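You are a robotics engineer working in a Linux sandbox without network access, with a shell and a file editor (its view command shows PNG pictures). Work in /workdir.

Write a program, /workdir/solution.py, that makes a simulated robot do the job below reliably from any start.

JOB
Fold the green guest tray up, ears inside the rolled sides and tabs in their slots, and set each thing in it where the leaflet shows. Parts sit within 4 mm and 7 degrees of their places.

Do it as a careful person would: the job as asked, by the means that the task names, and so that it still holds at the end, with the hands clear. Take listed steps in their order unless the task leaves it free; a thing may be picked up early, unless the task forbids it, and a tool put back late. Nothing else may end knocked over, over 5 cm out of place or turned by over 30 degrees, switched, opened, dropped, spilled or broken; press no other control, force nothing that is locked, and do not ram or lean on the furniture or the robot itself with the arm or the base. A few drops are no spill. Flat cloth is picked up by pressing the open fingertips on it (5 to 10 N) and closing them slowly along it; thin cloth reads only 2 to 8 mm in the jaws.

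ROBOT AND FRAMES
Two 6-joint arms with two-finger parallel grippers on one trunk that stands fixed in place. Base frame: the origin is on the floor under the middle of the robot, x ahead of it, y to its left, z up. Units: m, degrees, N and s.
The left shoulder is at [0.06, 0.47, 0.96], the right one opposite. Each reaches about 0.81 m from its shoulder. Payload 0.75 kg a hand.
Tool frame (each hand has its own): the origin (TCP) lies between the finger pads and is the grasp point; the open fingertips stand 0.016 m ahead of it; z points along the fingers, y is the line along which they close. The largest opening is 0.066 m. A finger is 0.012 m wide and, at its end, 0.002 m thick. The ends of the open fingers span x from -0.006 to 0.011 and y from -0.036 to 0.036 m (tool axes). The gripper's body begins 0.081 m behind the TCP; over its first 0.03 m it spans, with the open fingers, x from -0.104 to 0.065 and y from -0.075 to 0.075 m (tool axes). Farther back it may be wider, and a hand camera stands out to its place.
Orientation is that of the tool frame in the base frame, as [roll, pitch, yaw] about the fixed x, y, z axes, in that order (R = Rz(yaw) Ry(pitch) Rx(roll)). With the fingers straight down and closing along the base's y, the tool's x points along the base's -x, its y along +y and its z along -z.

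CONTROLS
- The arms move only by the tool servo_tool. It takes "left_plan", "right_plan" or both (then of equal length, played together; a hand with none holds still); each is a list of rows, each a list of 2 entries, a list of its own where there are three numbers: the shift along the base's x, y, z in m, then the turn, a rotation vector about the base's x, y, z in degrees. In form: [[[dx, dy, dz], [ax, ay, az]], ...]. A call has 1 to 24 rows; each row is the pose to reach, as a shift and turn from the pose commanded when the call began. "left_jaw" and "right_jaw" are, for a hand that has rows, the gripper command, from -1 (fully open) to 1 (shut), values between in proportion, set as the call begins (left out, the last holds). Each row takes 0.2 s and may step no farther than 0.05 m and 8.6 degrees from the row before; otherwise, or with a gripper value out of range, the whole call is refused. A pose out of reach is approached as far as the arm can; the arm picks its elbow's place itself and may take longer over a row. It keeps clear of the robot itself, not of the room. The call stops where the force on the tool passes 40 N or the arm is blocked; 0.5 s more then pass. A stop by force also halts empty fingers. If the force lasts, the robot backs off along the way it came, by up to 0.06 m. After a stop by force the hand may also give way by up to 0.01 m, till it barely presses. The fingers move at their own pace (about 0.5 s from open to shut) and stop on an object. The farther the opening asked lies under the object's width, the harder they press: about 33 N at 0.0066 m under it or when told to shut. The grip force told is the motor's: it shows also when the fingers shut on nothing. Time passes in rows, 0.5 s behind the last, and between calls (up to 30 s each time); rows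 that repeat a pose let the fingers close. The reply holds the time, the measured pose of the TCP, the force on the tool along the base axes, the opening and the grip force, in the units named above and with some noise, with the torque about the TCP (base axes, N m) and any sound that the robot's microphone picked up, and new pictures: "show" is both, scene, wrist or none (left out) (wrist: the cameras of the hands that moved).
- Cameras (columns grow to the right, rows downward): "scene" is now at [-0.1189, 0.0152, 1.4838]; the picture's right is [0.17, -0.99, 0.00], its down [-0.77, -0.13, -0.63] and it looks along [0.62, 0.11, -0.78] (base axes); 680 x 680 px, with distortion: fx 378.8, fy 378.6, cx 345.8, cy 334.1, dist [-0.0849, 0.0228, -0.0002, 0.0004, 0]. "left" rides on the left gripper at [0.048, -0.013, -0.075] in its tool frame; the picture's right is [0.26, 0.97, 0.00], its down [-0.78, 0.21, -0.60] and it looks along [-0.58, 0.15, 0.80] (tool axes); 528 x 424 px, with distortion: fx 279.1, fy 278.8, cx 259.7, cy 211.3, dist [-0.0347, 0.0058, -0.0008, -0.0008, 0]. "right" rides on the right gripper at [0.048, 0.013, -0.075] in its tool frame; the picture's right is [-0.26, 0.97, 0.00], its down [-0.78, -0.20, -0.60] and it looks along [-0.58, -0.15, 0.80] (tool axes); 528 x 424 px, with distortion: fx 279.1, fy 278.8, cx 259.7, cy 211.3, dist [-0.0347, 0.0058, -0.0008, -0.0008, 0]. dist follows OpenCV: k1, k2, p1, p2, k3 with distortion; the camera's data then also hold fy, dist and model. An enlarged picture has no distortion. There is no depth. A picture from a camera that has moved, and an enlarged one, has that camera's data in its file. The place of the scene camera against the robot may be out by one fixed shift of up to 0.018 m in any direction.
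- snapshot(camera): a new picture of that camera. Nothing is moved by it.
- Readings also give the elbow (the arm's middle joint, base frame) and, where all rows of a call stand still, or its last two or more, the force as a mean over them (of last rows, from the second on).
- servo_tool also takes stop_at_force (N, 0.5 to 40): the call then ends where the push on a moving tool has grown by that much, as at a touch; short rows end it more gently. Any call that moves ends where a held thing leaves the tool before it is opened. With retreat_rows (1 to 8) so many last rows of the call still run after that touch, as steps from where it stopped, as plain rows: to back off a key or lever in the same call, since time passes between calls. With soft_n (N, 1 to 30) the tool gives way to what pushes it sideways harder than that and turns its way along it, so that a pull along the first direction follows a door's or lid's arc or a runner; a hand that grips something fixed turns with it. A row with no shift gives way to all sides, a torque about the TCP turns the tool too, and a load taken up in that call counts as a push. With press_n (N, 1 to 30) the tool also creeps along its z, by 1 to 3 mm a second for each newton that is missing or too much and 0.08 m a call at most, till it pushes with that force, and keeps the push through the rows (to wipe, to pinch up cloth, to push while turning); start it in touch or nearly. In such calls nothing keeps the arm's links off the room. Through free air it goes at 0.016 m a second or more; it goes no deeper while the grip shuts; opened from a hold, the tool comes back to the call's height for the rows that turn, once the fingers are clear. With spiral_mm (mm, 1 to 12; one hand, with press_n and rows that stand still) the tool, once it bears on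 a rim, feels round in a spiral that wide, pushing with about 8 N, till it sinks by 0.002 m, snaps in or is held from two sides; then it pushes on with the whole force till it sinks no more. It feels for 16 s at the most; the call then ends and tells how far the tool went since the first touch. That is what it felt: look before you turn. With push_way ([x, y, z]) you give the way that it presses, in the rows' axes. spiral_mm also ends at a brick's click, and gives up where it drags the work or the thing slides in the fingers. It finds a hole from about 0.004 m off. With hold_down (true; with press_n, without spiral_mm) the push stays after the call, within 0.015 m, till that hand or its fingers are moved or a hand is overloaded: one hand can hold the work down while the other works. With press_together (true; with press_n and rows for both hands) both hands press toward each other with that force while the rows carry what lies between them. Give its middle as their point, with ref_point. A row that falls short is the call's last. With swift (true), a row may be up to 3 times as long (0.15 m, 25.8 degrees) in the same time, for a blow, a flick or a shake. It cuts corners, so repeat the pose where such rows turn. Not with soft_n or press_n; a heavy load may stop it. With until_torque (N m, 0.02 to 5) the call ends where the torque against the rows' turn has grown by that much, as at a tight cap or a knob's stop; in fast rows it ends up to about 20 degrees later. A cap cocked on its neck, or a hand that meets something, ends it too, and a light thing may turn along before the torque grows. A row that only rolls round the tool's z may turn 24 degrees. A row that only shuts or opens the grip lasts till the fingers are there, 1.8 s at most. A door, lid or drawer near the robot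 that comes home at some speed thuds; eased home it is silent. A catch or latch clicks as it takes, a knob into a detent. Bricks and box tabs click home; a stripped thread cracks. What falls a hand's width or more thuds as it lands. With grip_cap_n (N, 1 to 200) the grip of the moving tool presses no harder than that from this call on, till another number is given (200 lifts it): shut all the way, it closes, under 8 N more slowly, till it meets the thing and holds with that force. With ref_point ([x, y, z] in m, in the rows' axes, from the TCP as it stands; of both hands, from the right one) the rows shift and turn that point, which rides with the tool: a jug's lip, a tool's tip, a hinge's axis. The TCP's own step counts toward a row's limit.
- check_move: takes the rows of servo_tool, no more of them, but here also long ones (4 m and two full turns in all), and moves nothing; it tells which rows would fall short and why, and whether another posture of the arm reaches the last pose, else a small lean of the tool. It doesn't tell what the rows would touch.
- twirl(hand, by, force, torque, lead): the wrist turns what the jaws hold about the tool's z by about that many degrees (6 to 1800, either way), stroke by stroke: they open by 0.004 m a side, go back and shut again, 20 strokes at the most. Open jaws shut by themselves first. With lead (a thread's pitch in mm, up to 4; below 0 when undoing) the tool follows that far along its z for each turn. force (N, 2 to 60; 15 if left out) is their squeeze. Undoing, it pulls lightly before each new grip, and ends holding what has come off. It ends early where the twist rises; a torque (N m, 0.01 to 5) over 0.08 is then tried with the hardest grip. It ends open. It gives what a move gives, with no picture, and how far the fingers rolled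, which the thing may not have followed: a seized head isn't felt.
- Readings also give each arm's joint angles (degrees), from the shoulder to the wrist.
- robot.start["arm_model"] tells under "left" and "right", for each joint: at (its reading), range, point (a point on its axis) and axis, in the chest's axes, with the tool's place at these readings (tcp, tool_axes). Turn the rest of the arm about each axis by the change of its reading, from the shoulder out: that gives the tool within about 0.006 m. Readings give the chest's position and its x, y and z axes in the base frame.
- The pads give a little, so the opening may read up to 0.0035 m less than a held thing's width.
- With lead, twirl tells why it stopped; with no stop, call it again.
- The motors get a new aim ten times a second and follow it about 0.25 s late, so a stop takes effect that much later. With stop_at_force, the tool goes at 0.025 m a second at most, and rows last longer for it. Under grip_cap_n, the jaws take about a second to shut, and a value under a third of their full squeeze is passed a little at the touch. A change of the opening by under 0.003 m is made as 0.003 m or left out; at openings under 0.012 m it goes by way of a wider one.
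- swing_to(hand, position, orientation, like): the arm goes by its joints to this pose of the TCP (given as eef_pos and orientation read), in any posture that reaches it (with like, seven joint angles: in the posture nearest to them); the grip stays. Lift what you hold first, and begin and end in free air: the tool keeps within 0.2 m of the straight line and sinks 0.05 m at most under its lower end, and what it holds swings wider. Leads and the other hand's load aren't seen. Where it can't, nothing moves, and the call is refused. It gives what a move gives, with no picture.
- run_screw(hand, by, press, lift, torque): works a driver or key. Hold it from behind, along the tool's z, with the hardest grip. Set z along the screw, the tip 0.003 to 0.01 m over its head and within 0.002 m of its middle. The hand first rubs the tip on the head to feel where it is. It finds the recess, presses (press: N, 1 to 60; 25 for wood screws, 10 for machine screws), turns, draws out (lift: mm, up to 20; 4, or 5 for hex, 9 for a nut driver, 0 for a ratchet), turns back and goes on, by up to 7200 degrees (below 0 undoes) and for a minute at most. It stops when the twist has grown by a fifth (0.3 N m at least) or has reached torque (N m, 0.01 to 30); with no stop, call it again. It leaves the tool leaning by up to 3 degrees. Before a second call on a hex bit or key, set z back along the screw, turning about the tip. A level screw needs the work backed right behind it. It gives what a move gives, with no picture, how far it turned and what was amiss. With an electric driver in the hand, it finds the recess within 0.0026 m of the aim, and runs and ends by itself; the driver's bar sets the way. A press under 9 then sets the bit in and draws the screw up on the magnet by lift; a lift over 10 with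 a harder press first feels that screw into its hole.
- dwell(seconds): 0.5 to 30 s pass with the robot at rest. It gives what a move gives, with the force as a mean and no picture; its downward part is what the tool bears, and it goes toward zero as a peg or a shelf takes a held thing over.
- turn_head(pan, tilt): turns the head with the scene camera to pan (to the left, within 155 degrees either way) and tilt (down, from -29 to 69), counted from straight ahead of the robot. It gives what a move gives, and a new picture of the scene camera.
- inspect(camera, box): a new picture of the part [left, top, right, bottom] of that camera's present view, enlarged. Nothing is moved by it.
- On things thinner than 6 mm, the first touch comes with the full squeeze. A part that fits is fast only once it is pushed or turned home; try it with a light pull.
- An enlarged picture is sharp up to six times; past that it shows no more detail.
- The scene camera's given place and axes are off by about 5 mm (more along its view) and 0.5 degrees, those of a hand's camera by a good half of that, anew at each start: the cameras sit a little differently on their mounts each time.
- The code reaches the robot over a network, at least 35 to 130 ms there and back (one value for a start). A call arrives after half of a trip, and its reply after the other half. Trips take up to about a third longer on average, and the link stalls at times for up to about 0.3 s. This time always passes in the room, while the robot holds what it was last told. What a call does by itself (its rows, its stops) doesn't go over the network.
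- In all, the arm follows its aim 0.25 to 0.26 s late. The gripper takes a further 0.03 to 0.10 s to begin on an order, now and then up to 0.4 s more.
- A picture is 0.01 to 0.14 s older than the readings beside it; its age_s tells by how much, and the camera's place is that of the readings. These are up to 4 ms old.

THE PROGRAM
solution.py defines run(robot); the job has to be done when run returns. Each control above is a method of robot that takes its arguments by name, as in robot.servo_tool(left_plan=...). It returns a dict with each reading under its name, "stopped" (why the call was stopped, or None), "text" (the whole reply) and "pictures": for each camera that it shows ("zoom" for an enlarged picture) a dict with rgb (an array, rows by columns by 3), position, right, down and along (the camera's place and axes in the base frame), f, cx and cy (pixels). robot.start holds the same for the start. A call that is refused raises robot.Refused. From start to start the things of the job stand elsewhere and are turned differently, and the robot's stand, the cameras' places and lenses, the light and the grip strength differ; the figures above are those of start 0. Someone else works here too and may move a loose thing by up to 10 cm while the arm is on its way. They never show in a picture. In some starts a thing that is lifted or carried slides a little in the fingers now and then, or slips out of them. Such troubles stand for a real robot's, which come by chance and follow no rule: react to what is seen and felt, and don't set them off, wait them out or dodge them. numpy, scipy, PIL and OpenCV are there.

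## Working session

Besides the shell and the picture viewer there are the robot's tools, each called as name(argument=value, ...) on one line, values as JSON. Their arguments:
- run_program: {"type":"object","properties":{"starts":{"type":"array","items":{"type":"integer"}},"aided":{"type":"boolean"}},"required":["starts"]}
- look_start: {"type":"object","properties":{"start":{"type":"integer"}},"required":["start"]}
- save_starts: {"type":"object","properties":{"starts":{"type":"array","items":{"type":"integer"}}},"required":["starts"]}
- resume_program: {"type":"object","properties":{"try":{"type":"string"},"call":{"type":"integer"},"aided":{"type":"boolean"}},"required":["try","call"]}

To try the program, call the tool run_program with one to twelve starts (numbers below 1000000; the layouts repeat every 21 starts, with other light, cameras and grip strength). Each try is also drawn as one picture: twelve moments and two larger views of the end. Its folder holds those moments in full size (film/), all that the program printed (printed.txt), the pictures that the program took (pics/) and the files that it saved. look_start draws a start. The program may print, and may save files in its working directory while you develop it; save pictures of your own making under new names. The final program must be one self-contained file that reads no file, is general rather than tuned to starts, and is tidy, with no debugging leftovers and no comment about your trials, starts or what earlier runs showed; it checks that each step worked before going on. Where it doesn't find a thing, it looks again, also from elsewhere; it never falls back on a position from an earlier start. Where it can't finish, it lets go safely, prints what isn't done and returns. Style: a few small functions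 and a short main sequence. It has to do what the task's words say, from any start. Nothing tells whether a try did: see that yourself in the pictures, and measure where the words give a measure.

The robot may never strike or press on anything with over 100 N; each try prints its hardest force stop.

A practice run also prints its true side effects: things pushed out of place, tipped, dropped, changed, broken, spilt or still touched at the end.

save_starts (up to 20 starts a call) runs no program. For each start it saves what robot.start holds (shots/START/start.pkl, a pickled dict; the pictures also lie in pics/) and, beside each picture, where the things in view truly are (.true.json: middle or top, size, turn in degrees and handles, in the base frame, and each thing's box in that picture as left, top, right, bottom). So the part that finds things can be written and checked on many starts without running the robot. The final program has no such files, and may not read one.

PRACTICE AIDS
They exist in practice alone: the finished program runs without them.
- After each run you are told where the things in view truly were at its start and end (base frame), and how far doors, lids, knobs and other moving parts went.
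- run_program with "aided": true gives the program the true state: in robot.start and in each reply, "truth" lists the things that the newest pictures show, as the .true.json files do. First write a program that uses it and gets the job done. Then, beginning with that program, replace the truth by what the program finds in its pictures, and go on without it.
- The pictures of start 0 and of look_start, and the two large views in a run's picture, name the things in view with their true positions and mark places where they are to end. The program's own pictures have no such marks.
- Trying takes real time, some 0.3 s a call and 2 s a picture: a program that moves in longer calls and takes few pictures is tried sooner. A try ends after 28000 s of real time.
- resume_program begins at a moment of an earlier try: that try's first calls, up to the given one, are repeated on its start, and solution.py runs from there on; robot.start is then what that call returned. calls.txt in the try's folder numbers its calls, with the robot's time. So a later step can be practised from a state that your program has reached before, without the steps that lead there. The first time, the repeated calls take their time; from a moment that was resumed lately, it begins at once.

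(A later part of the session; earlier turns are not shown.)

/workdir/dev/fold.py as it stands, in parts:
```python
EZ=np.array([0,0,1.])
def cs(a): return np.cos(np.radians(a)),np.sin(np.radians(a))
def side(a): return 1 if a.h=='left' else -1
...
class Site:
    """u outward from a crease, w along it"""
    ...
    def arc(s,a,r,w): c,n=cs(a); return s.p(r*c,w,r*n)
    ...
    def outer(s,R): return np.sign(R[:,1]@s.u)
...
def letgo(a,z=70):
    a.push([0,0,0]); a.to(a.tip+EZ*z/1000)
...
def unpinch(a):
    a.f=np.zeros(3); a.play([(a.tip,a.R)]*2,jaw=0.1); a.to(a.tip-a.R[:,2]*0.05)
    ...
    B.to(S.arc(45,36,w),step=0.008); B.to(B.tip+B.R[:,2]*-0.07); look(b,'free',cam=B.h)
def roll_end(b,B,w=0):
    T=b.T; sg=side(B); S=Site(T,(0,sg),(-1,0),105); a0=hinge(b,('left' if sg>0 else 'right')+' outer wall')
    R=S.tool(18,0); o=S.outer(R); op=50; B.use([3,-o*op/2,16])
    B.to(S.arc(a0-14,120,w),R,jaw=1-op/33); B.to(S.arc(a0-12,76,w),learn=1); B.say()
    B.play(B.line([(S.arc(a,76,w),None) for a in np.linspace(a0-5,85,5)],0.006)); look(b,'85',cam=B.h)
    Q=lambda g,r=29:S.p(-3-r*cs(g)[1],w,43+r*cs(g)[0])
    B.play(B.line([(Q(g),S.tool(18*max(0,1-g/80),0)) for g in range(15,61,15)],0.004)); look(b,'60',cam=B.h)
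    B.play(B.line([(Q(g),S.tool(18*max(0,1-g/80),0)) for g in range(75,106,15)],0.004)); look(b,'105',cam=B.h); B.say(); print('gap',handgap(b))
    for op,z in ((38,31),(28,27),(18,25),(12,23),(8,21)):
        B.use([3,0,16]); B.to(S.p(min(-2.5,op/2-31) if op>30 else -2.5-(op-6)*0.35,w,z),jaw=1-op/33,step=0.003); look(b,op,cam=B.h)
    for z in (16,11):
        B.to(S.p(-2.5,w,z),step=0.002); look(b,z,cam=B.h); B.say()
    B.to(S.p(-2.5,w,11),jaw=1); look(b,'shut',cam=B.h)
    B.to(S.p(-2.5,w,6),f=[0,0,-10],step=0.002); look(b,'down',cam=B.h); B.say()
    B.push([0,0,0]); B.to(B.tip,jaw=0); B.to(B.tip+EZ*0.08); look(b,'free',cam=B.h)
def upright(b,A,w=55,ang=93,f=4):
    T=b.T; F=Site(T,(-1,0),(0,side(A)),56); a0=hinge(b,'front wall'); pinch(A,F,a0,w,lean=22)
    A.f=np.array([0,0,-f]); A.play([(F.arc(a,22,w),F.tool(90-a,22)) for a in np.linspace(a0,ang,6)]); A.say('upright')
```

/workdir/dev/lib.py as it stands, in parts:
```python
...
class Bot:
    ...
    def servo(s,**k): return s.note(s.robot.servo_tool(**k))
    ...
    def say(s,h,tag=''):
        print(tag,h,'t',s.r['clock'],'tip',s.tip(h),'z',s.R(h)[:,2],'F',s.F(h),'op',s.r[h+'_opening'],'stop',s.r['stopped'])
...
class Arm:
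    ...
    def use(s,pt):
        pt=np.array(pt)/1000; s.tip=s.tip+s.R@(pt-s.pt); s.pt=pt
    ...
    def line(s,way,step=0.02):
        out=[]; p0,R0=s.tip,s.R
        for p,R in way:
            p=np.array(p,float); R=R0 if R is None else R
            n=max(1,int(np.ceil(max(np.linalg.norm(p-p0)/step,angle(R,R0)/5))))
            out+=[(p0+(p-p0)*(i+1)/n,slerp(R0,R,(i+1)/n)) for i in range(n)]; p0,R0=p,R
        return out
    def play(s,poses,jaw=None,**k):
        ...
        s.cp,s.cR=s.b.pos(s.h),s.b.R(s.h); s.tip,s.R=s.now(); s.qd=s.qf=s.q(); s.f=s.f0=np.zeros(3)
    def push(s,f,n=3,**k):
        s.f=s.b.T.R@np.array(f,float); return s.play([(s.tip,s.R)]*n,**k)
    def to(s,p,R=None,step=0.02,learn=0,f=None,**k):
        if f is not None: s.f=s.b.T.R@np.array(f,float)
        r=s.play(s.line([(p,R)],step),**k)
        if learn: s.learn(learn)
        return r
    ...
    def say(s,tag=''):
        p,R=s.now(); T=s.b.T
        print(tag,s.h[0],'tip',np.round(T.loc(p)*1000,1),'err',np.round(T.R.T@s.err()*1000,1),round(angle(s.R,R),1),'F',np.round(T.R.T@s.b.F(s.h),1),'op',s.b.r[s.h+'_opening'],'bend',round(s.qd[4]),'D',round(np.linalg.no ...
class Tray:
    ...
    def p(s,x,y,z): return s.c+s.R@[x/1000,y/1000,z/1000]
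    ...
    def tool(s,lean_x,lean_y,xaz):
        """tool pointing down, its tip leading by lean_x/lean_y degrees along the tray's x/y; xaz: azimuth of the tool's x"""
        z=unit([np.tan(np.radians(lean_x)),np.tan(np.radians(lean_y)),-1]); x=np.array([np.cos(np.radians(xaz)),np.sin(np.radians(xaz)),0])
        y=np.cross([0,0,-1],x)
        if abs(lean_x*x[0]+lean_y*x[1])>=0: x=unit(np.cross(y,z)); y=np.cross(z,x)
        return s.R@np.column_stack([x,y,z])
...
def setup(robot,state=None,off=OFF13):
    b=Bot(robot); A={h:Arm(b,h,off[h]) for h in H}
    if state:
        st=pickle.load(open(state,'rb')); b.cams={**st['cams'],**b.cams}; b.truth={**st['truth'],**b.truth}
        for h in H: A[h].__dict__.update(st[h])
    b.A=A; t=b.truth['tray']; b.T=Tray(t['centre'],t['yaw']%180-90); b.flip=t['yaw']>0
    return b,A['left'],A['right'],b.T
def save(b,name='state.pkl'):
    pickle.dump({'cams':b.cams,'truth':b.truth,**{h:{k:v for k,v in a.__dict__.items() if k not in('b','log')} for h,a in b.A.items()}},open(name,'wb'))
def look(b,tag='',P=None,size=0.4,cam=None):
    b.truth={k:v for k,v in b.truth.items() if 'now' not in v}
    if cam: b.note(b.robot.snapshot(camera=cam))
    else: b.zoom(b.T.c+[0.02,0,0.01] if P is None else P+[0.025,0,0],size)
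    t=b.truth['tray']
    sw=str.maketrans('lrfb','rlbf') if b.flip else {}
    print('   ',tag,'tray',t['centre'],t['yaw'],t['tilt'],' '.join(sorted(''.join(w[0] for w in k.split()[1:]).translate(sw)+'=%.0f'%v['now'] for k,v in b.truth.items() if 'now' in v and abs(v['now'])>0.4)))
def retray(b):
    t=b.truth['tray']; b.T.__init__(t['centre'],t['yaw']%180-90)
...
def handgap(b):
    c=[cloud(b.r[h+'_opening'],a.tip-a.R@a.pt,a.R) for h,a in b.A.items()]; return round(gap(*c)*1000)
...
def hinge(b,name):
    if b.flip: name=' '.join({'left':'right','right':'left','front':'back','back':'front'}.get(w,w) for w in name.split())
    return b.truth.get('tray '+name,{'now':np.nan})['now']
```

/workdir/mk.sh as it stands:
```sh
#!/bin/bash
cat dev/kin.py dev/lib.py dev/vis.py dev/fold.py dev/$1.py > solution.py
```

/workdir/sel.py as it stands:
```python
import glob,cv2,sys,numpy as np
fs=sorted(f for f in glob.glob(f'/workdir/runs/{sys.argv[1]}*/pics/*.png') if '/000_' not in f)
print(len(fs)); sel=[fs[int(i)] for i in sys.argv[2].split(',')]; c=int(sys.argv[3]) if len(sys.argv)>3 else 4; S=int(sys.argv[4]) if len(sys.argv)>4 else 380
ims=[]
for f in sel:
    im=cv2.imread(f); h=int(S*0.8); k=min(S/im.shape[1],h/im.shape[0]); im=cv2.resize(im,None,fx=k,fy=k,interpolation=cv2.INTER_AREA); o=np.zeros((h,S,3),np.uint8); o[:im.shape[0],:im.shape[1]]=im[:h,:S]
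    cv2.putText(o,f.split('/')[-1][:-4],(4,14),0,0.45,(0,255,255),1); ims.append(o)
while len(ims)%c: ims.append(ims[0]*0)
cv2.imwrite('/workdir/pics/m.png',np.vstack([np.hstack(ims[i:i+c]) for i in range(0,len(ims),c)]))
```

resume_program(try="030_start13", call=176, aided=true)

```text
start 13: the program ran to its end; ended at 270 s after 37 calls; force stops 0; side effects: none; picture: runs/032_start13/film.png
truly, at the start (base frame, m): green guest tray middle [0.446, 0.026, 0.741], turned 92.0 degrees; mouthwash middle [0.43, -0.191, 0.776], turned -98.0 degrees; hand lotion middle [0.634, 0.318, 0.776], turned -48.0 degrees; guest soap middle [0.378, 0.306, 0.751], turned -73.0 degrees; cotton pad box middle [0.346, -0.195, 0.752], turned -174.0 degrees; lip balm tin middle [0.456, 0.304, 0.75], turned -111.0 degrees; green guest tray left back ear middle [0.374, -0.104, 0.741], turned to 0.0 degrees (shut 90.0, open 0.0); green guest tray right back ear middle [0.366, 0.151, 0.741], turned to 0.0 degrees (shut 90.0, open 0.0); green guest tray left outer wall middle [0.45, -0.101, 0.741], turned to 0.0 degrees (shut 90.0, open 0.0); green guest tray right inner wall middle [0.44, 0.199, 0.741], turned to -0.0 degrees (shut 90.0, open 0.0); green guest tray left wall top middle [0.451, -0.124, 0.741], turned to -0.0 degrees (shut 90.0, open 0.0); green guest tray right wall top middle [0.441, 0.176, 0.741], turned to -0.0 degrees (shut 90.0, open 0.0); green guest tray back wall middle [0.369, 0.023, 0.741], turned to -0.0 degrees (shut 90.0, open 0.0); green guest tray left inner wall middle [0.451, -0.147, 0.741], turned to -0.0 degrees (shut 90.0, open 0.0); green guest tray right outer wall middle [0.442, 0.153, 0.741], turned to 0.0 degrees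 (shut 90.0, open 0.0); green guest tray right front ear middle [0.517, 0.156, 0.741], turned to 0.0 degrees (shut 90.0, open 0.0)
truly, at the end (base frame, m): green guest tray middle [0.385, 0.032, 0.741], turned 94.0 degrees; mouthwash middle [0.43, -0.191, 0.776], turned -98.0 degrees; hand lotion middle [0.634, 0.318, 0.776], turned -48.0 degrees; guest soap middle [0.378, 0.306, 0.751], turned -73.0 degrees; cotton pad box middle [0.346, -0.195, 0.752], turned -174.0 degrees; lip balm tin middle [0.456, 0.304, 0.75], turned -111.0 degrees; green guest tray right inner wall middle [0.377, 0.146, 0.788], turned to 73.3 degrees (shut 90.0, open 0.0); green guest tray right wall top middle [0.376, 0.164, 0.777], turned to 28.9 degrees (shut 90.0, open 0.0); green guest tray left back ear middle [0.356, -0.074, 0.765], turned to 88.5 degrees (shut 90.0, open 0.0); green guest tray right back ear middle [0.341, 0.133, 0.765], turned to 88.4 degrees (shut 90.0, open 0.0); green guest tray right outer wall middle [0.377, 0.151, 0.758], turned to 52.0 degrees (shut 90.0, open 0.0); green guest tray right front ear middle [0.415, 0.139, 0.766], turned to 87.4 degrees (shut 90.0, open 0.0); green guest tray back wall middle [0.325, 0.028, 0.762], turned to 77.3 degrees (shut 90.0, open 0.0); green guest tray left front ear middle [0.429, -0.069, 0.766], turned to 89.6 degrees (shut 90.0, open 0.0); green guest tray left outer wall middle [0.394, -0.095, 0.741], turned to 0.8 degrees (shut 90.0, open 0.0); green guest tray left wall top middle [0.396, -0.118, 0.742], turned to 0.1 degrees (shut 90.0, open 0.0)
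truly, parts that move: green guest tray left back ear turns from 90 (shut) to 0 (open) degrees: 0 at the start, 0 to 88.6 on the way, 88.5 at the end; green guest tray right back ear turns from 90 (shut) to 0 (open) degrees: 0 at the start, 0 to 90.1 on the way, 88.4 at the end; green guest tray left outer wall turns from 90 (shut) to 0 (open) degrees: 0 at the start, 0 to 1.1 on the way, 0.8 at the end; green guest tray right inner wall turns from 90 (shut) to 0 (open) degrees: -0 at the start, -0 to 125.6 on the way, 73.3 at the end; green guest tray left wall top turns from 90 (shut) to 0 (open) degrees: -0 at the start, -0 to 0.1 on the way, 0.1 at the end; green guest tray right wall top turns from 90 (shut) to 0 (open) degrees: -0 at the start, -0 to 59.4 on the way, 28.9 at the end; green guest tray back wall turns from 90 (shut) to 0 (open) degrees: -0 at the start, -0 to 91.9 on the way, 77.3 at the end; green guest tray left inner wall turns from 90 (shut) to 0 (open) degrees: -0 at the start, -0 to -0 on the way, -0 at the end
 l tip [  1.3 173.3  41.9] err [1.3 3.4 1.7] 0.4 F [-6.4  9.8  7.5] op 0.049 bend 30 D 0.357
    85 tray [0.376, 0.037, 0.741] 94.0 0 fw=92 lbe=89 lfe=90 liw=4 low=88 lwt=4 rbe=90 rfe=89 row=1
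    60 tray [0.376, 0.037, 0.741] 94.0 0 fw=92 lbe=98 lfe=90 liw=14 low=91 lwt=59 rbe=90 rfe=89 row=1
    105 tray [0.376, 0.037, 0.741] 94.0 0 fw=92 lbe=95 lfe=90 liw=72 low=91 lwt=42 rbe=90 rfe=89 row=1
 l tip [-2.9 70.3 32.8] err [-2.9 -3.7 -3.5] 0.4 F [ 2.2 -1.   4.7] op 0.0499 bend 52 D 0.474
gap 18
    38 tray [0.376, 0.037, 0.741] 94.0 0 bw=78 fw=92 lbe=90 lfe=90 liw=75 low=88 lwt=46 rbe=90 rfe=89 row=1
STOP left stopped in row 2 (left hand): the held thing left the tool; the commanded pose is now the 
    28 tray [0.379, 0.036, 0.741] 93.0 0 bw=78 fw=92 lbe=93 lfe=90 liw=90 low=91 lwt=42 rbe=90 rfe=89 row=1
STOP left stopped in row 2 (left hand): the held thing left the tool; the commanded pose is now the 
    18 tray [0.382, 0.034, 0.741] 93.0 0 fw=92 lbe=92 lfe=90 liw=108 low=90 lwt=41 rbe=90 rfe=89 row=1
STOP left stopped in row 1 (left hand): the held thing left the tool; the commanded pose is now the 
    12 tray [0.385, 0.032, 0.741] 93.0 0 fw=92 lbe=91 lfe=90 liw=117 low=91 lwt=48 rbe=90 rfe=89 row=1
STOP left stopped in row 1 (left hand): the held thing left the tool; the commanded pose is now the 
    8 tray [0.385, 0.031, 0.741] 94.0 0 fw=92 lbe=90 lfe=90 liw=124 low=90 lwt=51 rbe=90 rfe=89 row=1
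    16 tray [0.386, 0.031, 0.741] 94.0 0 fw=92 lbe=90 lfe=90 liw=125 low=90 lwt=50 rbe=90 rfe=89 row=1
 l tip [ 1.  96.1 12.9] err [ 1.  -6.4 -3.9] 0.6 F [-1.  -0.6  4. ] op 0.008 bend 49 D 0.451
    11 tray [0.386, 0.031, 0.741] 94.0 0 fw=92 lbe=90 lfe=90 liw=125 low=90 lwt=51 rbe=90 rfe=89 row=1
 l tip [ 1.  96.3  9.2] err [ 1.  -6.2 -2.6] 0.7 F [ 0.1 -1.2  5. ] op 0.0083 bend 49 D 0.451
    shut tray [0.386, 0.031, 0.741] 94.0 0 fw=92 lbe=90 lfe=90 liw=126 low=91 lwt=54 rbe=90 rfe=89 row=1
    down tray [0.386, 0.031, 0.741] 94.0 0 fw=92 lbe=90 lfe=90 liw=124 low=91 lwt=55 rbe=90 rfe=89 row=1
 l tip [ 1.4 96.5  7.5] err [ 1.4 -6.   0.7] 0.8 F [-3.7  5.7 23.5] op 0.0054 bend 48 D 0.45
    free tray [0.385, 0.032, 0.742] 94.0 0 fw=92 lbe=87 lfe=90 liw=73 low=52 lwt=29 rbe=90 rfe=88 row=1
     tray [0.385, 0.032, 0.741] 94.0 0 fw=77 lbe=87 lfe=88 liw=73 low=52 lwt=29 rbe=90 rfe=88 row=1
```

```bash
cd /workdir; python3 - <<'P'
s=open('dev/lib.py').read()
s=s.replace("""    def push(s,f,n=3,**k):""","""    def jaws(s,op,n=2,**k):
        return s.b.servo(**{s.h+'_plan':[[[0,0,0],[0,0,0]]]*n,s.h+'_jaw':1-op/33},**k)
    def push(s,f,n=3,**k):""")
open('dev/lib.py','w').write(s)
s=open('dev/fold.py').read()
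i=s.index("def roll_end"); j=s.index("def upright")
s=s[:i]+'''def roll_end(b,B,w=0):
    T=b.T; sg=side(B); S=Site(T,(0,sg),(-1,0),105); a0=hinge(b,('left' if sg>0 else 'right')+' outer wall')
    R=S.tool(18,0); o=S.outer(R); op=34; B.use([3,-o*op/2,16])
    B.to(S.arc(a0-14,120,w),R,jaw=1-op/33); B.to(S.arc(a0-12,76,w),learn=1)
    B.play(B.line([(S.arc(a,76,w),None) for a in np.linspace(a0-5,85,5)],0.006))
    Q=lambda g,r=27:S.p(-2-r*cs(g)[1],w,44+r*cs(g)[0])
    B.play(B.line([(Q(g),S.tool(18*max(0,1-g/80),0)) for g in range(15,121,15)],0.004)); look(b,'120',cam=B.h); B.say()
    B.use([3,0,16])
    for c,z,op in ((-6,25,22),(-3.5,20,12)):
        B.to(S.p(c,w,z),step=0.003); r=B.jaws(op); print(r['stopped']); look(b,op,cam=B.h)
    B.say(); return S
def press_ears(b,A,f=6):
    T=b.T; sg=side(A); S=Site(T,(-1,0),(0,sg),0); R=S.tool(0,6); A.use([2.5,0,16])
    A.to(S.p(0,104,80),R,jaw=1-44/33); A.to(S.p(0,104,52),learn=1); A.to(S.p(0,104,44),learn=1); look(b,'over',cam=A.h); print('gap',handgap(b))
    A.to(S.p(0,104,37),f=[0,0,-1],step=0.002); look(b,'touch',cam=A.h)
    for op,z in ((36,33),(28,29),(22,26)):
        A.to(S.p(0,104,z),f=[0,0,-f*(44-op)/22],step=0.002,jaw=1-op/33); look(b,op,cam=A.h); A.say()
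def lock(b,B,S,w=0):
    r=B.jaws(0,4); print(r['text'][-300:]); look(b,'shut',cam=B.h)
    B.to(S.p(-2.5,w,15),f=[0,0,-5],step=0.002); look(b,'down',cam=B.h); B.say()
    B.push([0,0,0]); B.jaws(30); B.to(B.tip+EZ*0.08); look(b,'free',cam=B.h)
'''+s[j:]
open('dev/fold.py','w').write(s)
P
cat > dev/e21.py <<'P'
def run(robot):
    b,L,R,T=setup(robot,'/workdir/runs/030_start13/s2.pkl')
    S=roll_end(b,L); unpinch(R); look(b,'unpinched'); retray(b); save(b,'s1.pkl'); print('time',b.r['clock'])
    press_ears(b,R); look(b); lock(b,L,S); letgo(R); look(b)
    save(b)
P
./mk.sh e21
```

```text
(no output)
```

resume_program(try="030_start13", call=176, aided=true)

```text
start 13: the program ran to its end; ended at 274 s after 39 calls; force stops 0; side effects: none; picture: runs/033_start13/film.png
truly, at the start (base frame, m): green guest tray middle [0.446, 0.026, 0.741], turned 92.0 degrees; mouthwash middle [0.43, -0.191, 0.776], turned -98.0 degrees; hand lotion middle [0.634, 0.318, 0.776], turned -48.0 degrees; guest soap middle [0.378, 0.306, 0.751], turned -73.0 degrees; cotton pad box middle [0.346, -0.195, 0.752], turned -174.0 degrees; lip balm tin middle [0.456, 0.304, 0.75], turned -111.0 degrees; green guest tray left back ear middle [0.374, -0.104, 0.741], turned to 0.0 degrees (shut 90.0, open 0.0); green guest tray right back ear middle [0.366, 0.151, 0.741], turned to 0.0 degrees (shut 90.0, open 0.0); green guest tray left outer wall middle [0.45, -0.101, 0.741], turned to 0.0 degrees (shut 90.0, open 0.0); green guest tray right inner wall middle [0.44, 0.199, 0.741], turned to -0.0 degrees (shut 90.0, open 0.0); green guest tray left wall top middle [0.451, -0.124, 0.741], turned to -0.0 degrees (shut 90.0, open 0.0); green guest tray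 right wall top middle [0.441, 0.176, 0.741], turned to -0.0 degrees (shut 90.0, open 0.0); green guest tray back wall middle [0.369, 0.023, 0.741], turned to -0.0 degrees (shut 90.0, open 0.0); green guest tray left inner wall middle [0.451, -0.147, 0.741], turned to -0.0 degrees (shut 90.0, open 0.0); green guest tray right outer wall middle [0.442, 0.153, 0.741], turned to 0.0 degrees (shut 90.0, open 0.0); green guest tray right front ear middle [0.517, 0.156, 0.741], turned to 0.0 degrees (shut 90.0, open 0.0)
truly, at the end (base frame, m): green guest tray middle [0.38, 0.034, 0.741], turned 92.0 degrees; mouthwash middle [0.43, -0.191, 0.776], turned -98.0 degrees; guest soap middle [0.378, 0.306, 0.751], turned -73.0 degrees; cotton pad box middle [0.346, -0.195, 0.752], turned -174.0 degrees; lip balm tin middle [0.456, 0.304, 0.75], turned -111.0 degrees; green guest tray right inner wall middle [0.376, 0.148, 0.788], turned to 73.5 degrees (shut 90.0, open 0.0); green guest tray right wall top middle [0.375, 0.166, 0.777], turned to 27.7 degrees (shut 90.0, open 0.0); green guest tray left back ear middle [0.346, -0.071, 0.765], turned to 88.7 degrees (shut 90.0, open 0.0); green guest tray left front ear middle [0.42, -0.068, 0.766], turned to 89.8 degrees (shut 90.0, open 0.0); green guest tray right back ear middle [0.339, 0.137, 0.765], turned to 88.4 degrees (shut 90.0, open 0.0); green guest tray right front ear middle [0.414, 0.139, 0.766], turned to 88.4 degrees (shut 90.0, open 0.0); green guest tray right outer wall middle [0.376, 0.153, 0.758], turned to 52.1 degrees (shut 90.0, open 0.0); green guest tray left outer wall middle [0.384, -0.093, 0.741], turned to 1.1 degrees (shut 90.0, open 0.0); green guest tray left wall top middle [0.385, -0.116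, 0.742], turned to 0.1 degrees (shut 90.0, open 0.0); green guest tray left inner wall middle [0.385, -0.139, 0.742], turned to -0.0 degrees (shut 90.0, open 0.0); green guest tray back wall middle [0.319, 0.032, 0.762], turned to 77.3 degrees (shut 90.0, open 0.0)
truly, parts that move: green guest tray left back ear turns from 90 (shut) to 0 (open) degrees: 0 at the start, 0 to 93.1 on the way, 88.7 at the end; green guest tray right back ear turns from 90 (shut) to 0 (open) degrees: 0 at the start, 0 to 90 on the way, 88.4 at the end; green guest tray left outer wall turns from 90 (shut) to 0 (open) degrees: 0 at the start, 0 to 1.2 on the way, 1.1 at the end; green guest tray right inner wall turns from 90 (shut) to 0 (open) degrees: -0 at the start, -0 to 125.9 on the way, 73.5 at the end; green guest tray left wall top turns from 90 (shut) to 0 (open) degrees: -0 at the start, -0 to 0.1 on the way, 0.1 at the end; green guest tray right wall top turns from 90 (shut) to 0 (open) degrees: -0 at the start, -0 to 53.8 on the way, 27.7 at the end; green guest tray back wall turns from 90 (shut) to 0 (open) degrees: -0 at the start, -0 to 91.8 on the way, 77.3 at the end; green guest tray left inner wall turns from 90 (shut) to 0 (open) degrees: -0 at the start, -0 to -0 on the way, -0 at the end
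[-3.9 74.3 27.9] err [-3.9 -5.4 -3.4] 0.8 F [ 2.4 -1.3  4.7] op 0.0342 bend 52 D 0.469
stopped in row 2 (left hand): the held thing left the tool; the commanded pose is now the measured one
    22 tray [0.377, 0.037, 0.741] 94.0 0 fw=92 lbe=90 lfe=90 liw=108 low=89 lwt=37 rbe=90 rfe=89 row=1
stopped in row 1 (left hand): the held thing left the tool; the commanded pose is now the measured one
    12 tray [0.379, 0.036, 0.741] 93.0 0 fw=92 lbe=89 lfe=90 liw=115 low=90 lwt=47 rbe=90 rfe=89 row=1
 l tip [-2.4 99.1 20.4] err [-2.4 -2.4 -0.4] 0.8 F [-1.9  0.5  1.3] op 0.0134 bend 50 D 0.452
STOP right stopped in row 2 (left hand): the held thing left the tool; the commanded pose is now the 
    unpinched tray [0.379, 0.036, 0.741] 93.0 0 bw=82 fw=82 lbe=90 lfe=90 liw=118 low=90 lwt=48 rbe=90 rfe=89 row=1
time 254.3
    over tray [0.379, 0.035, 0.741] 93.0 0 lbe=90 lfe=90 liw=119 low=90 lwt=48 rbe=90 rfe=89 row=1
gap 36
    touch tray [0.379, 0.035, 0.741] 93.0 0 lbe=90 lfe=90 liw=119 low=90 lwt=48 rbe=90 rfe=88 row=1
    36 tray [0.378, 0.035, 0.741] 93.0 0 lbe=90 lfe=90 liw=119 low=90 lwt=48 rbe=91 rfe=88 row=1
 r tip [  -0.3 -106.6   33.3] err [-0.3 -2.6 -0.5] 0.7 F [-1.2 -2.5  6.1] op 0.0352 bend 55 D 0.501
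    28 tray [0.378, 0.035, 0.741] 93.0 0 lbe=90 lfe=90 liw=120 low=90 lwt=48 rbe=93 rfe=90 row=1
 r tip [  -0.2 -105.3   30.4] err [-0.2 -1.3  0.6] 0.6 F [-1.4 -0.9 10.2] op 0.0262 bend 54 D 0.501
    22 tray [0.378, 0.035, 0.741] 93.0 0 lbe=90 lfe=90 liw=120 low=90 lwt=48 rbe=93 rfe=89 row=1
 r tip [   0.  -105.2   28. ] err [ 0.  -1.2  1.2] 0.6 F [ 1.   0.4 14.2] op 0.0214 bend 54 D 0.501
     tray [0.378, 0.035, 0.741] 93.0 0 lbe=90 lfe=90 liw=120 low=90 lwt=48 rbe=93 rfe=89 row=1
t_joint angles: [47.3, 41.5, 0.0, 79.7, 11.5, 55.4, -46.5]
right_elbow: [0.2251, -0.2909, 1.1449]
left joints allow a turn about the tool's z of: [220.0, -120.0]
chest position: [-0.0003, -0.0, 0.9601]
chest axes: [[1.0, 0.0, 0.0002], [0.0, 1.0, 0.0], [-0.0002, 0.0, 1.0]]
head pan, tilt: [7.4, 43.8]
    shut tray [0.379, 0.035, 0.741] 93.0 0 lbe=90 lfe=90 liw=126 low=91 lwt=53 rbe=93 rfe=90 row=1
    down tray [0.379, 0.035, 0.741] 93.0 0 lbe=90 lfe=90 liw=126 low=91 lwt=54 rbe=93 rfe=90 row=1
 l tip [ -7.9 103.   19.8] err [-1.2 -1.7  4. ] 1.0 F [ 1.1 -0.1 13.7] op 0.0051 bend 49 D 0.451
    free tray [0.38, 0.034, 0.741] 92.0 0 lbe=88 lfe=90 liw=74 low=52 lwt=28 rbe=94 rfe=90 row=1
     tray [0.38, 0.034, 0.741] 92.0 0 lbe=88 lfe=88 liw=74 low=52 lwt=28 rbe=90 rfe=89 row=1
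```

```bash
cd /workdir; ls runs/033_start13/pics/*.png | wc -l; python3 sel.py 033 1,3,4,5,9,10,11,12 4 390
```

```text
15
15
```

View /workdir/pics/m.png

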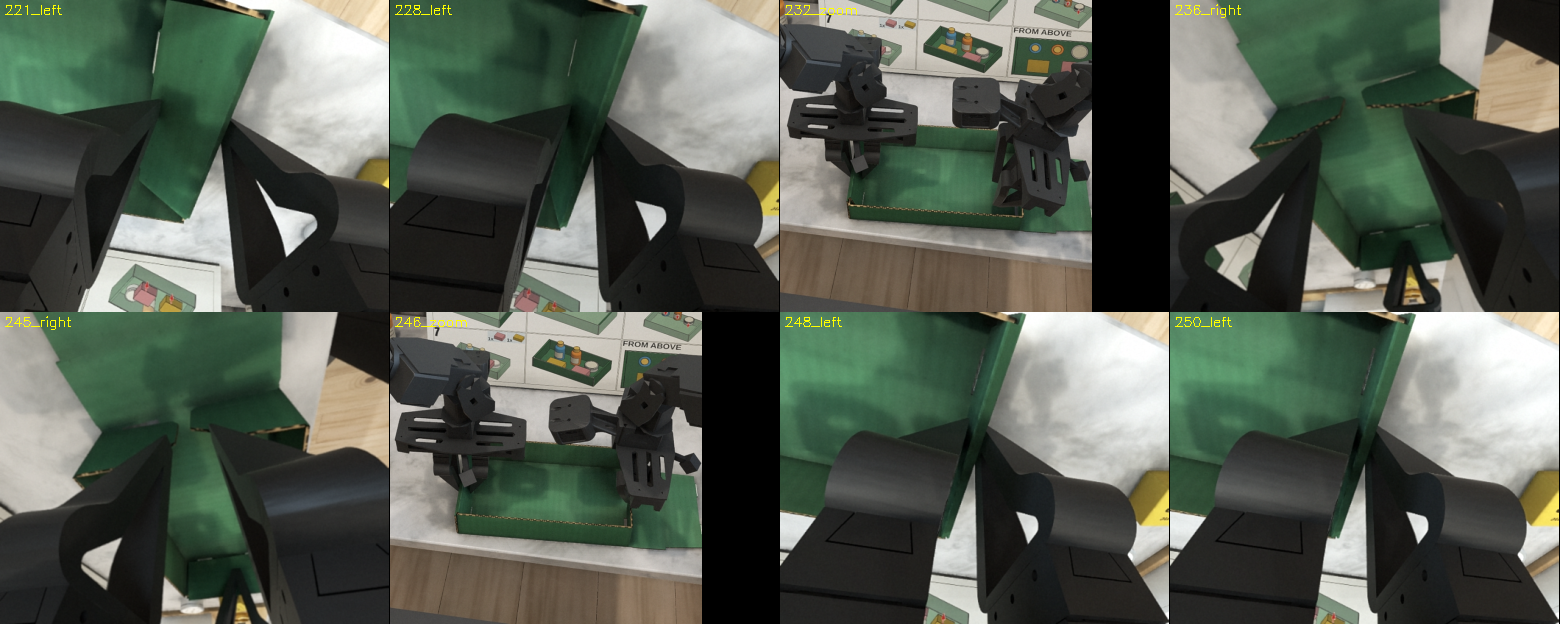

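```bash
cd /workdir; python3 - <<'P'
s=open('dev/fold.py').read()
s=s.replace("""    B.play(B.line([(Q(g),S.tool(18*max(0,1-g/80),0)) for g in range(15,121,15)],0.004)); look(b,'120',cam=B.h); B.say()
""","""    for g in range(15,121,15): B.to(Q(g),S.tool(18*max(0,1-g/80),0),step=0.004); look(b,g,cam=B.h)
    B.say()
""")
s=s.replace("""A.to(S.p(0,104,44),learn=1); look(b,'over',cam=A.h); print('gap',handgap(b))""","A.to(S.p(0,104,44),learn=1)").replace("""step=0.002); look(b,'touch',cam=A.h)""","step=0.002)").replace("""jaw=1-op/33); look(b,op,cam=A.h); A.say()""","jaw=1-op/33)\n    A.say(); look(b,'ears')")
s=s.replace("print(r['text'][-300:]); ","print([l for l in r['text'].split('\\n') if 'sound' in l or 'click' in l]); ")
open('dev/fold.py','w').write(s)
P
cat > dev/e21.py <<'P'
def run(robot):
    b,L,R,T=setup(robot,'/workdir/runs/030_start13/s2.pkl')
    unpinch(R); look(b,'unpinched'); retray(b); press_ears(b,R,8); save(b,'s1.pkl'); print('time',b.r['clock'])
    S=roll_end(b,L); lock(b,L,S); letgo(R); look(b)
    save(b)
P
./mk.sh e21
```

```text
(no output)
```

resume_program(try="030_start13", call=176, aided=true)

```text
start 13: the program ran to its end; ended at 276 s after 47 calls; force stops 0; side effects: none; picture: runs/034_start13/film.png
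truly, at the start (base frame, m): green guest tray middle [0.446, 0.026, 0.741], turned 92.0 degrees; mouthwash middle [0.43, -0.191, 0.776], turned -98.0 degrees; hand lotion middle [0.634, 0.318, 0.776], turned -48.0 degrees; guest soap middle [0.378, 0.306, 0.751], turned -73.0 degrees; cotton pad box middle [0.346, -0.195, 0.752], turned -174.0 degrees; lip balm tin middle [0.456, 0.304, 0.75], turned -111.0 degrees; green guest tray left back ear middle [0.374, -0.104, 0.741], turned to 0.0 degrees (shut 90.0, open 0.0); green guest tray right back ear middle [0.366, 0.151, 0.741], turned to 0.0 degrees (shut 90.0, open 0.0); green guest tray left outer wall middle [0.45, -0.101, 0.741], turned to 0.0 degrees (shut 90.0, open 0.0); green guest tray right inner wall middle [0.44, 0.199, 0.741], turned to -0.0 degrees (shut 90.0, open 0.0); green guest tray left wall top middle [0.451, -0.124, 0.741], turned to -0.0 degrees (shut 90.0, open 0.0); green guest tray right wall top middle [0.441, 0.176, 0.741], turned to -0.0 degrees (shut 90.0, open 0.0); green guest tray back wall middle [0.369, 0.023, 0.741], turned to -0.0 degrees (shut 90.0, open 0.0); green guest tray left inner wall middle [0.451, -0.147, 0.741], turned to -0.0 degrees (shut 90.0, open 0.0); green guest tray right outer wall middle [0.442, 0.153, 0.741], turned to 0.0 degrees (shut 90.0, open 0.0); green guest tray right front ear middle [0.517, 0.156, 0.741], turned to 0.0 degrees (shut 90.0, open 0.0)
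truly, at the end (base frame, m): green guest tray middle [0.378, 0.033, 0.741], turned 92.0 degrees; mouthwash middle [0.43, -0.191, 0.776], turned -98.0 degrees; guest soap middle [0.378, 0.306, 0.751], turned -73.0 degrees; cotton pad box middle [0.346, -0.195, 0.752], turned -174.0 degrees; lip balm tin middle [0.456, 0.304, 0.75], turned -111.0 degrees; green guest tray right inner wall middle [0.373, 0.146, 0.791], turned to 32.8 degrees (shut 90.0, open 0.0); green guest tray right wall top middle [0.372, 0.164, 0.777], turned to 59.3 degrees (shut 90.0, open 0.0); green guest tray right back ear middle [0.337, 0.136, 0.765], turned to 88.4 degrees (shut 90.0, open 0.0); green guest tray right front ear middle [0.411, 0.139, 0.766], turned to 88.3 degrees (shut 90.0, open 0.0); green guest tray right outer wall middle [0.373, 0.152, 0.758], turned to 52.3 degrees (shut 90.0, open 0.0); green guest tray left front ear middle [0.42, -0.069, 0.766], turned to 89.8 degrees (shut 90.0, open 0.0); green guest tray left back ear middle [0.346, -0.072, 0.765], turned to 88.7 degrees (shut 90.0, open 0.0); green guest tray left outer wall middle [0.383, -0.094, 0.741], turned to 1.1 degrees (shut 90.0, open 0.0); green guest tray left wall top middle [0.384, -0.117, 0.742], turned to 0.2 degrees (shut 90.0, open 0.0); green guest tray back wall middle [0.317, 0.031, 0.762], turned to 77.3 degrees (shut 90.0, open 0.0); green guest tray front wall middle [0.439, 0.036, 0.762], turned to 76.7 degrees (shut 90.0, open 0.0)
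truly, parts that move: green guest tray left back ear turns from 90 (shut) to 0 (open) degrees: 0 at the start, 0 to 91.8 on the way, 88.7 at the end; green guest tray right back ear turns from 90 (shut) to 0 (open) degrees: 0 at the start, 0 to 90 on the way, 88.4 at the end; green guest tray left outer wall turns from 90 (shut) to 0 (open) degrees: 0 at the start, 0 to 1.1 on the way, 1.1 at the end; green guest tray right inner wall turns from 90 (shut) to 0 (open) degrees: -0 at the start, -0 to 65.4 on the way, 32.8 at the end; green guest tray left wall top turns from 90 (shut) to 0 (open) degrees: -0 at the start, -0 to 0.2 on the way, 0.2 at the end; green guest tray right wall top turns from 90 (shut) to 0 (open) degrees: -0 at the start, -0 to 104.3 on the way, 59.3 at the end; green guest tray back wall turns from 90 (shut) to 0 (open) degrees: -0 at the start, -0 to 91.9 on the way, 77.3 at the end; green guest tray left inner wall turns from 90 (shut) to 0 (open) degrees: -0 at the start, -0 to -0 on the way, 0 at the end
    unpinched tray [0.374, 0.038, 0.741] 94.0 0 fw=77 lbe=89 lfe=88 liw=1 low=43 lwt=1 rbe=90 rfe=89 row=1
 r tip [   1.3 -106.8   28.2] err [ 1.3 -2.8  1.4] 0.6 F [-2.2 -2.6 17.3] op 0.0214 bend 54 D 0.5
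    ears tray [0.374, 0.038, 0.741] 94.0 0 lbe=89 lfe=88 liw=1 low=43 lwt=1 rbe=88 rfe=84
time 244.1
    15 tray [0.376, 0.037, 0.741] 93.0 0 lbe=90 lfe=90 liw=13 low=91 lwt=20 rbe=89 rfe=84
    30 tray [0.376, 0.037, 0.741] 93.0 0 lbe=90 lfe=90 liw=13 low=91 lwt=33 rbe=89 rfe=84
    45 tray [0.376, 0.037, 0.741] 93.0 0 lbe=90 lfe=90 liw=13 low=91 lwt=45 rbe=89 rfe=85
    60 tray [0.376, 0.037, 0.741] 93.0 0 lbe=90 lfe=90 liw=12 low=91 lwt=57 rbe=89 rfe=85
    75 tray [0.376, 0.037, 0.741] 93.0 0 lbe=90 lfe=90 liw=12 low=91 lwt=69 rbe=89 rfe=85
    90 tray [0.376, 0.037, 0.741] 93.0 0 lbe=90 lfe=90 liw=12 low=91 lwt=81 rbe=89 rfe=85
    105 tray [0.376, 0.037, 0.741] 93.0 0 lbe=90 lfe=90 liw=15 low=91 lwt=89 rbe=89 rfe=85
    120 tray [0.376, 0.037, 0.741] 93.0 0 lbe=90 lfe=90 liw=14 low=90 lwt=102 rbe=89 rfe=85
 l tip [-2.7 74.9 29.5] err [-2.7 -4.7 -1.8] 0.3 F [ 1.7 -2.3  3.3] op 0.0342 bend 52 D 0.469
stopped in row 2 (left hand): the held thing left the tool; the commanded pose is now the measured one
    22 tray [0.376, 0.037, 0.741] 93.0 0 lbe=90 lfe=90 liw=37 low=91 lwt=104 rbe=89 rfe=85
None
    12 tray [0.377, 0.036, 0.741] 93.0 0 lbe=90 lfe=90 liw=55 low=90 lwt=103 rbe=91 rfe=86
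 l tip [-0.7 98.1 21.4] err [-0.7 -3.4  0.6] 0.5 F [-2.4  4.   4. ] op 0.0138 bend 50 D 0.452
[]
    shut tray [0.377, 0.036, 0.741] 93.0 0 lbe=90 lfe=90 liw=58 low=90 lwt=102 rbe=92 rfe=86
    down tray [0.377, 0.036, 0.741] 93.0 0 lbe=90 lfe=90 liw=59 low=90 lwt=100 rbe=92 rfe=86
 l tip [-0.6 98.1 21.2] err [-0.6 -4.4  5.4] 0.6 F [-4.5  5.6 17.4] op 0.0131 bend 49 D 0.451
    free tray [0.378, 0.033, 0.741] 92.0 0 lbe=88 lfe=89 liw=33 low=52 lwt=59 rbe=95 rfe=90 row=1
     tray [0.378, 0.033, 0.741] 92.0 0 fw=77 lbe=88 lfe=88 liw=33 low=52 lwt=59 rbe=90 rfe=89 row=1
```

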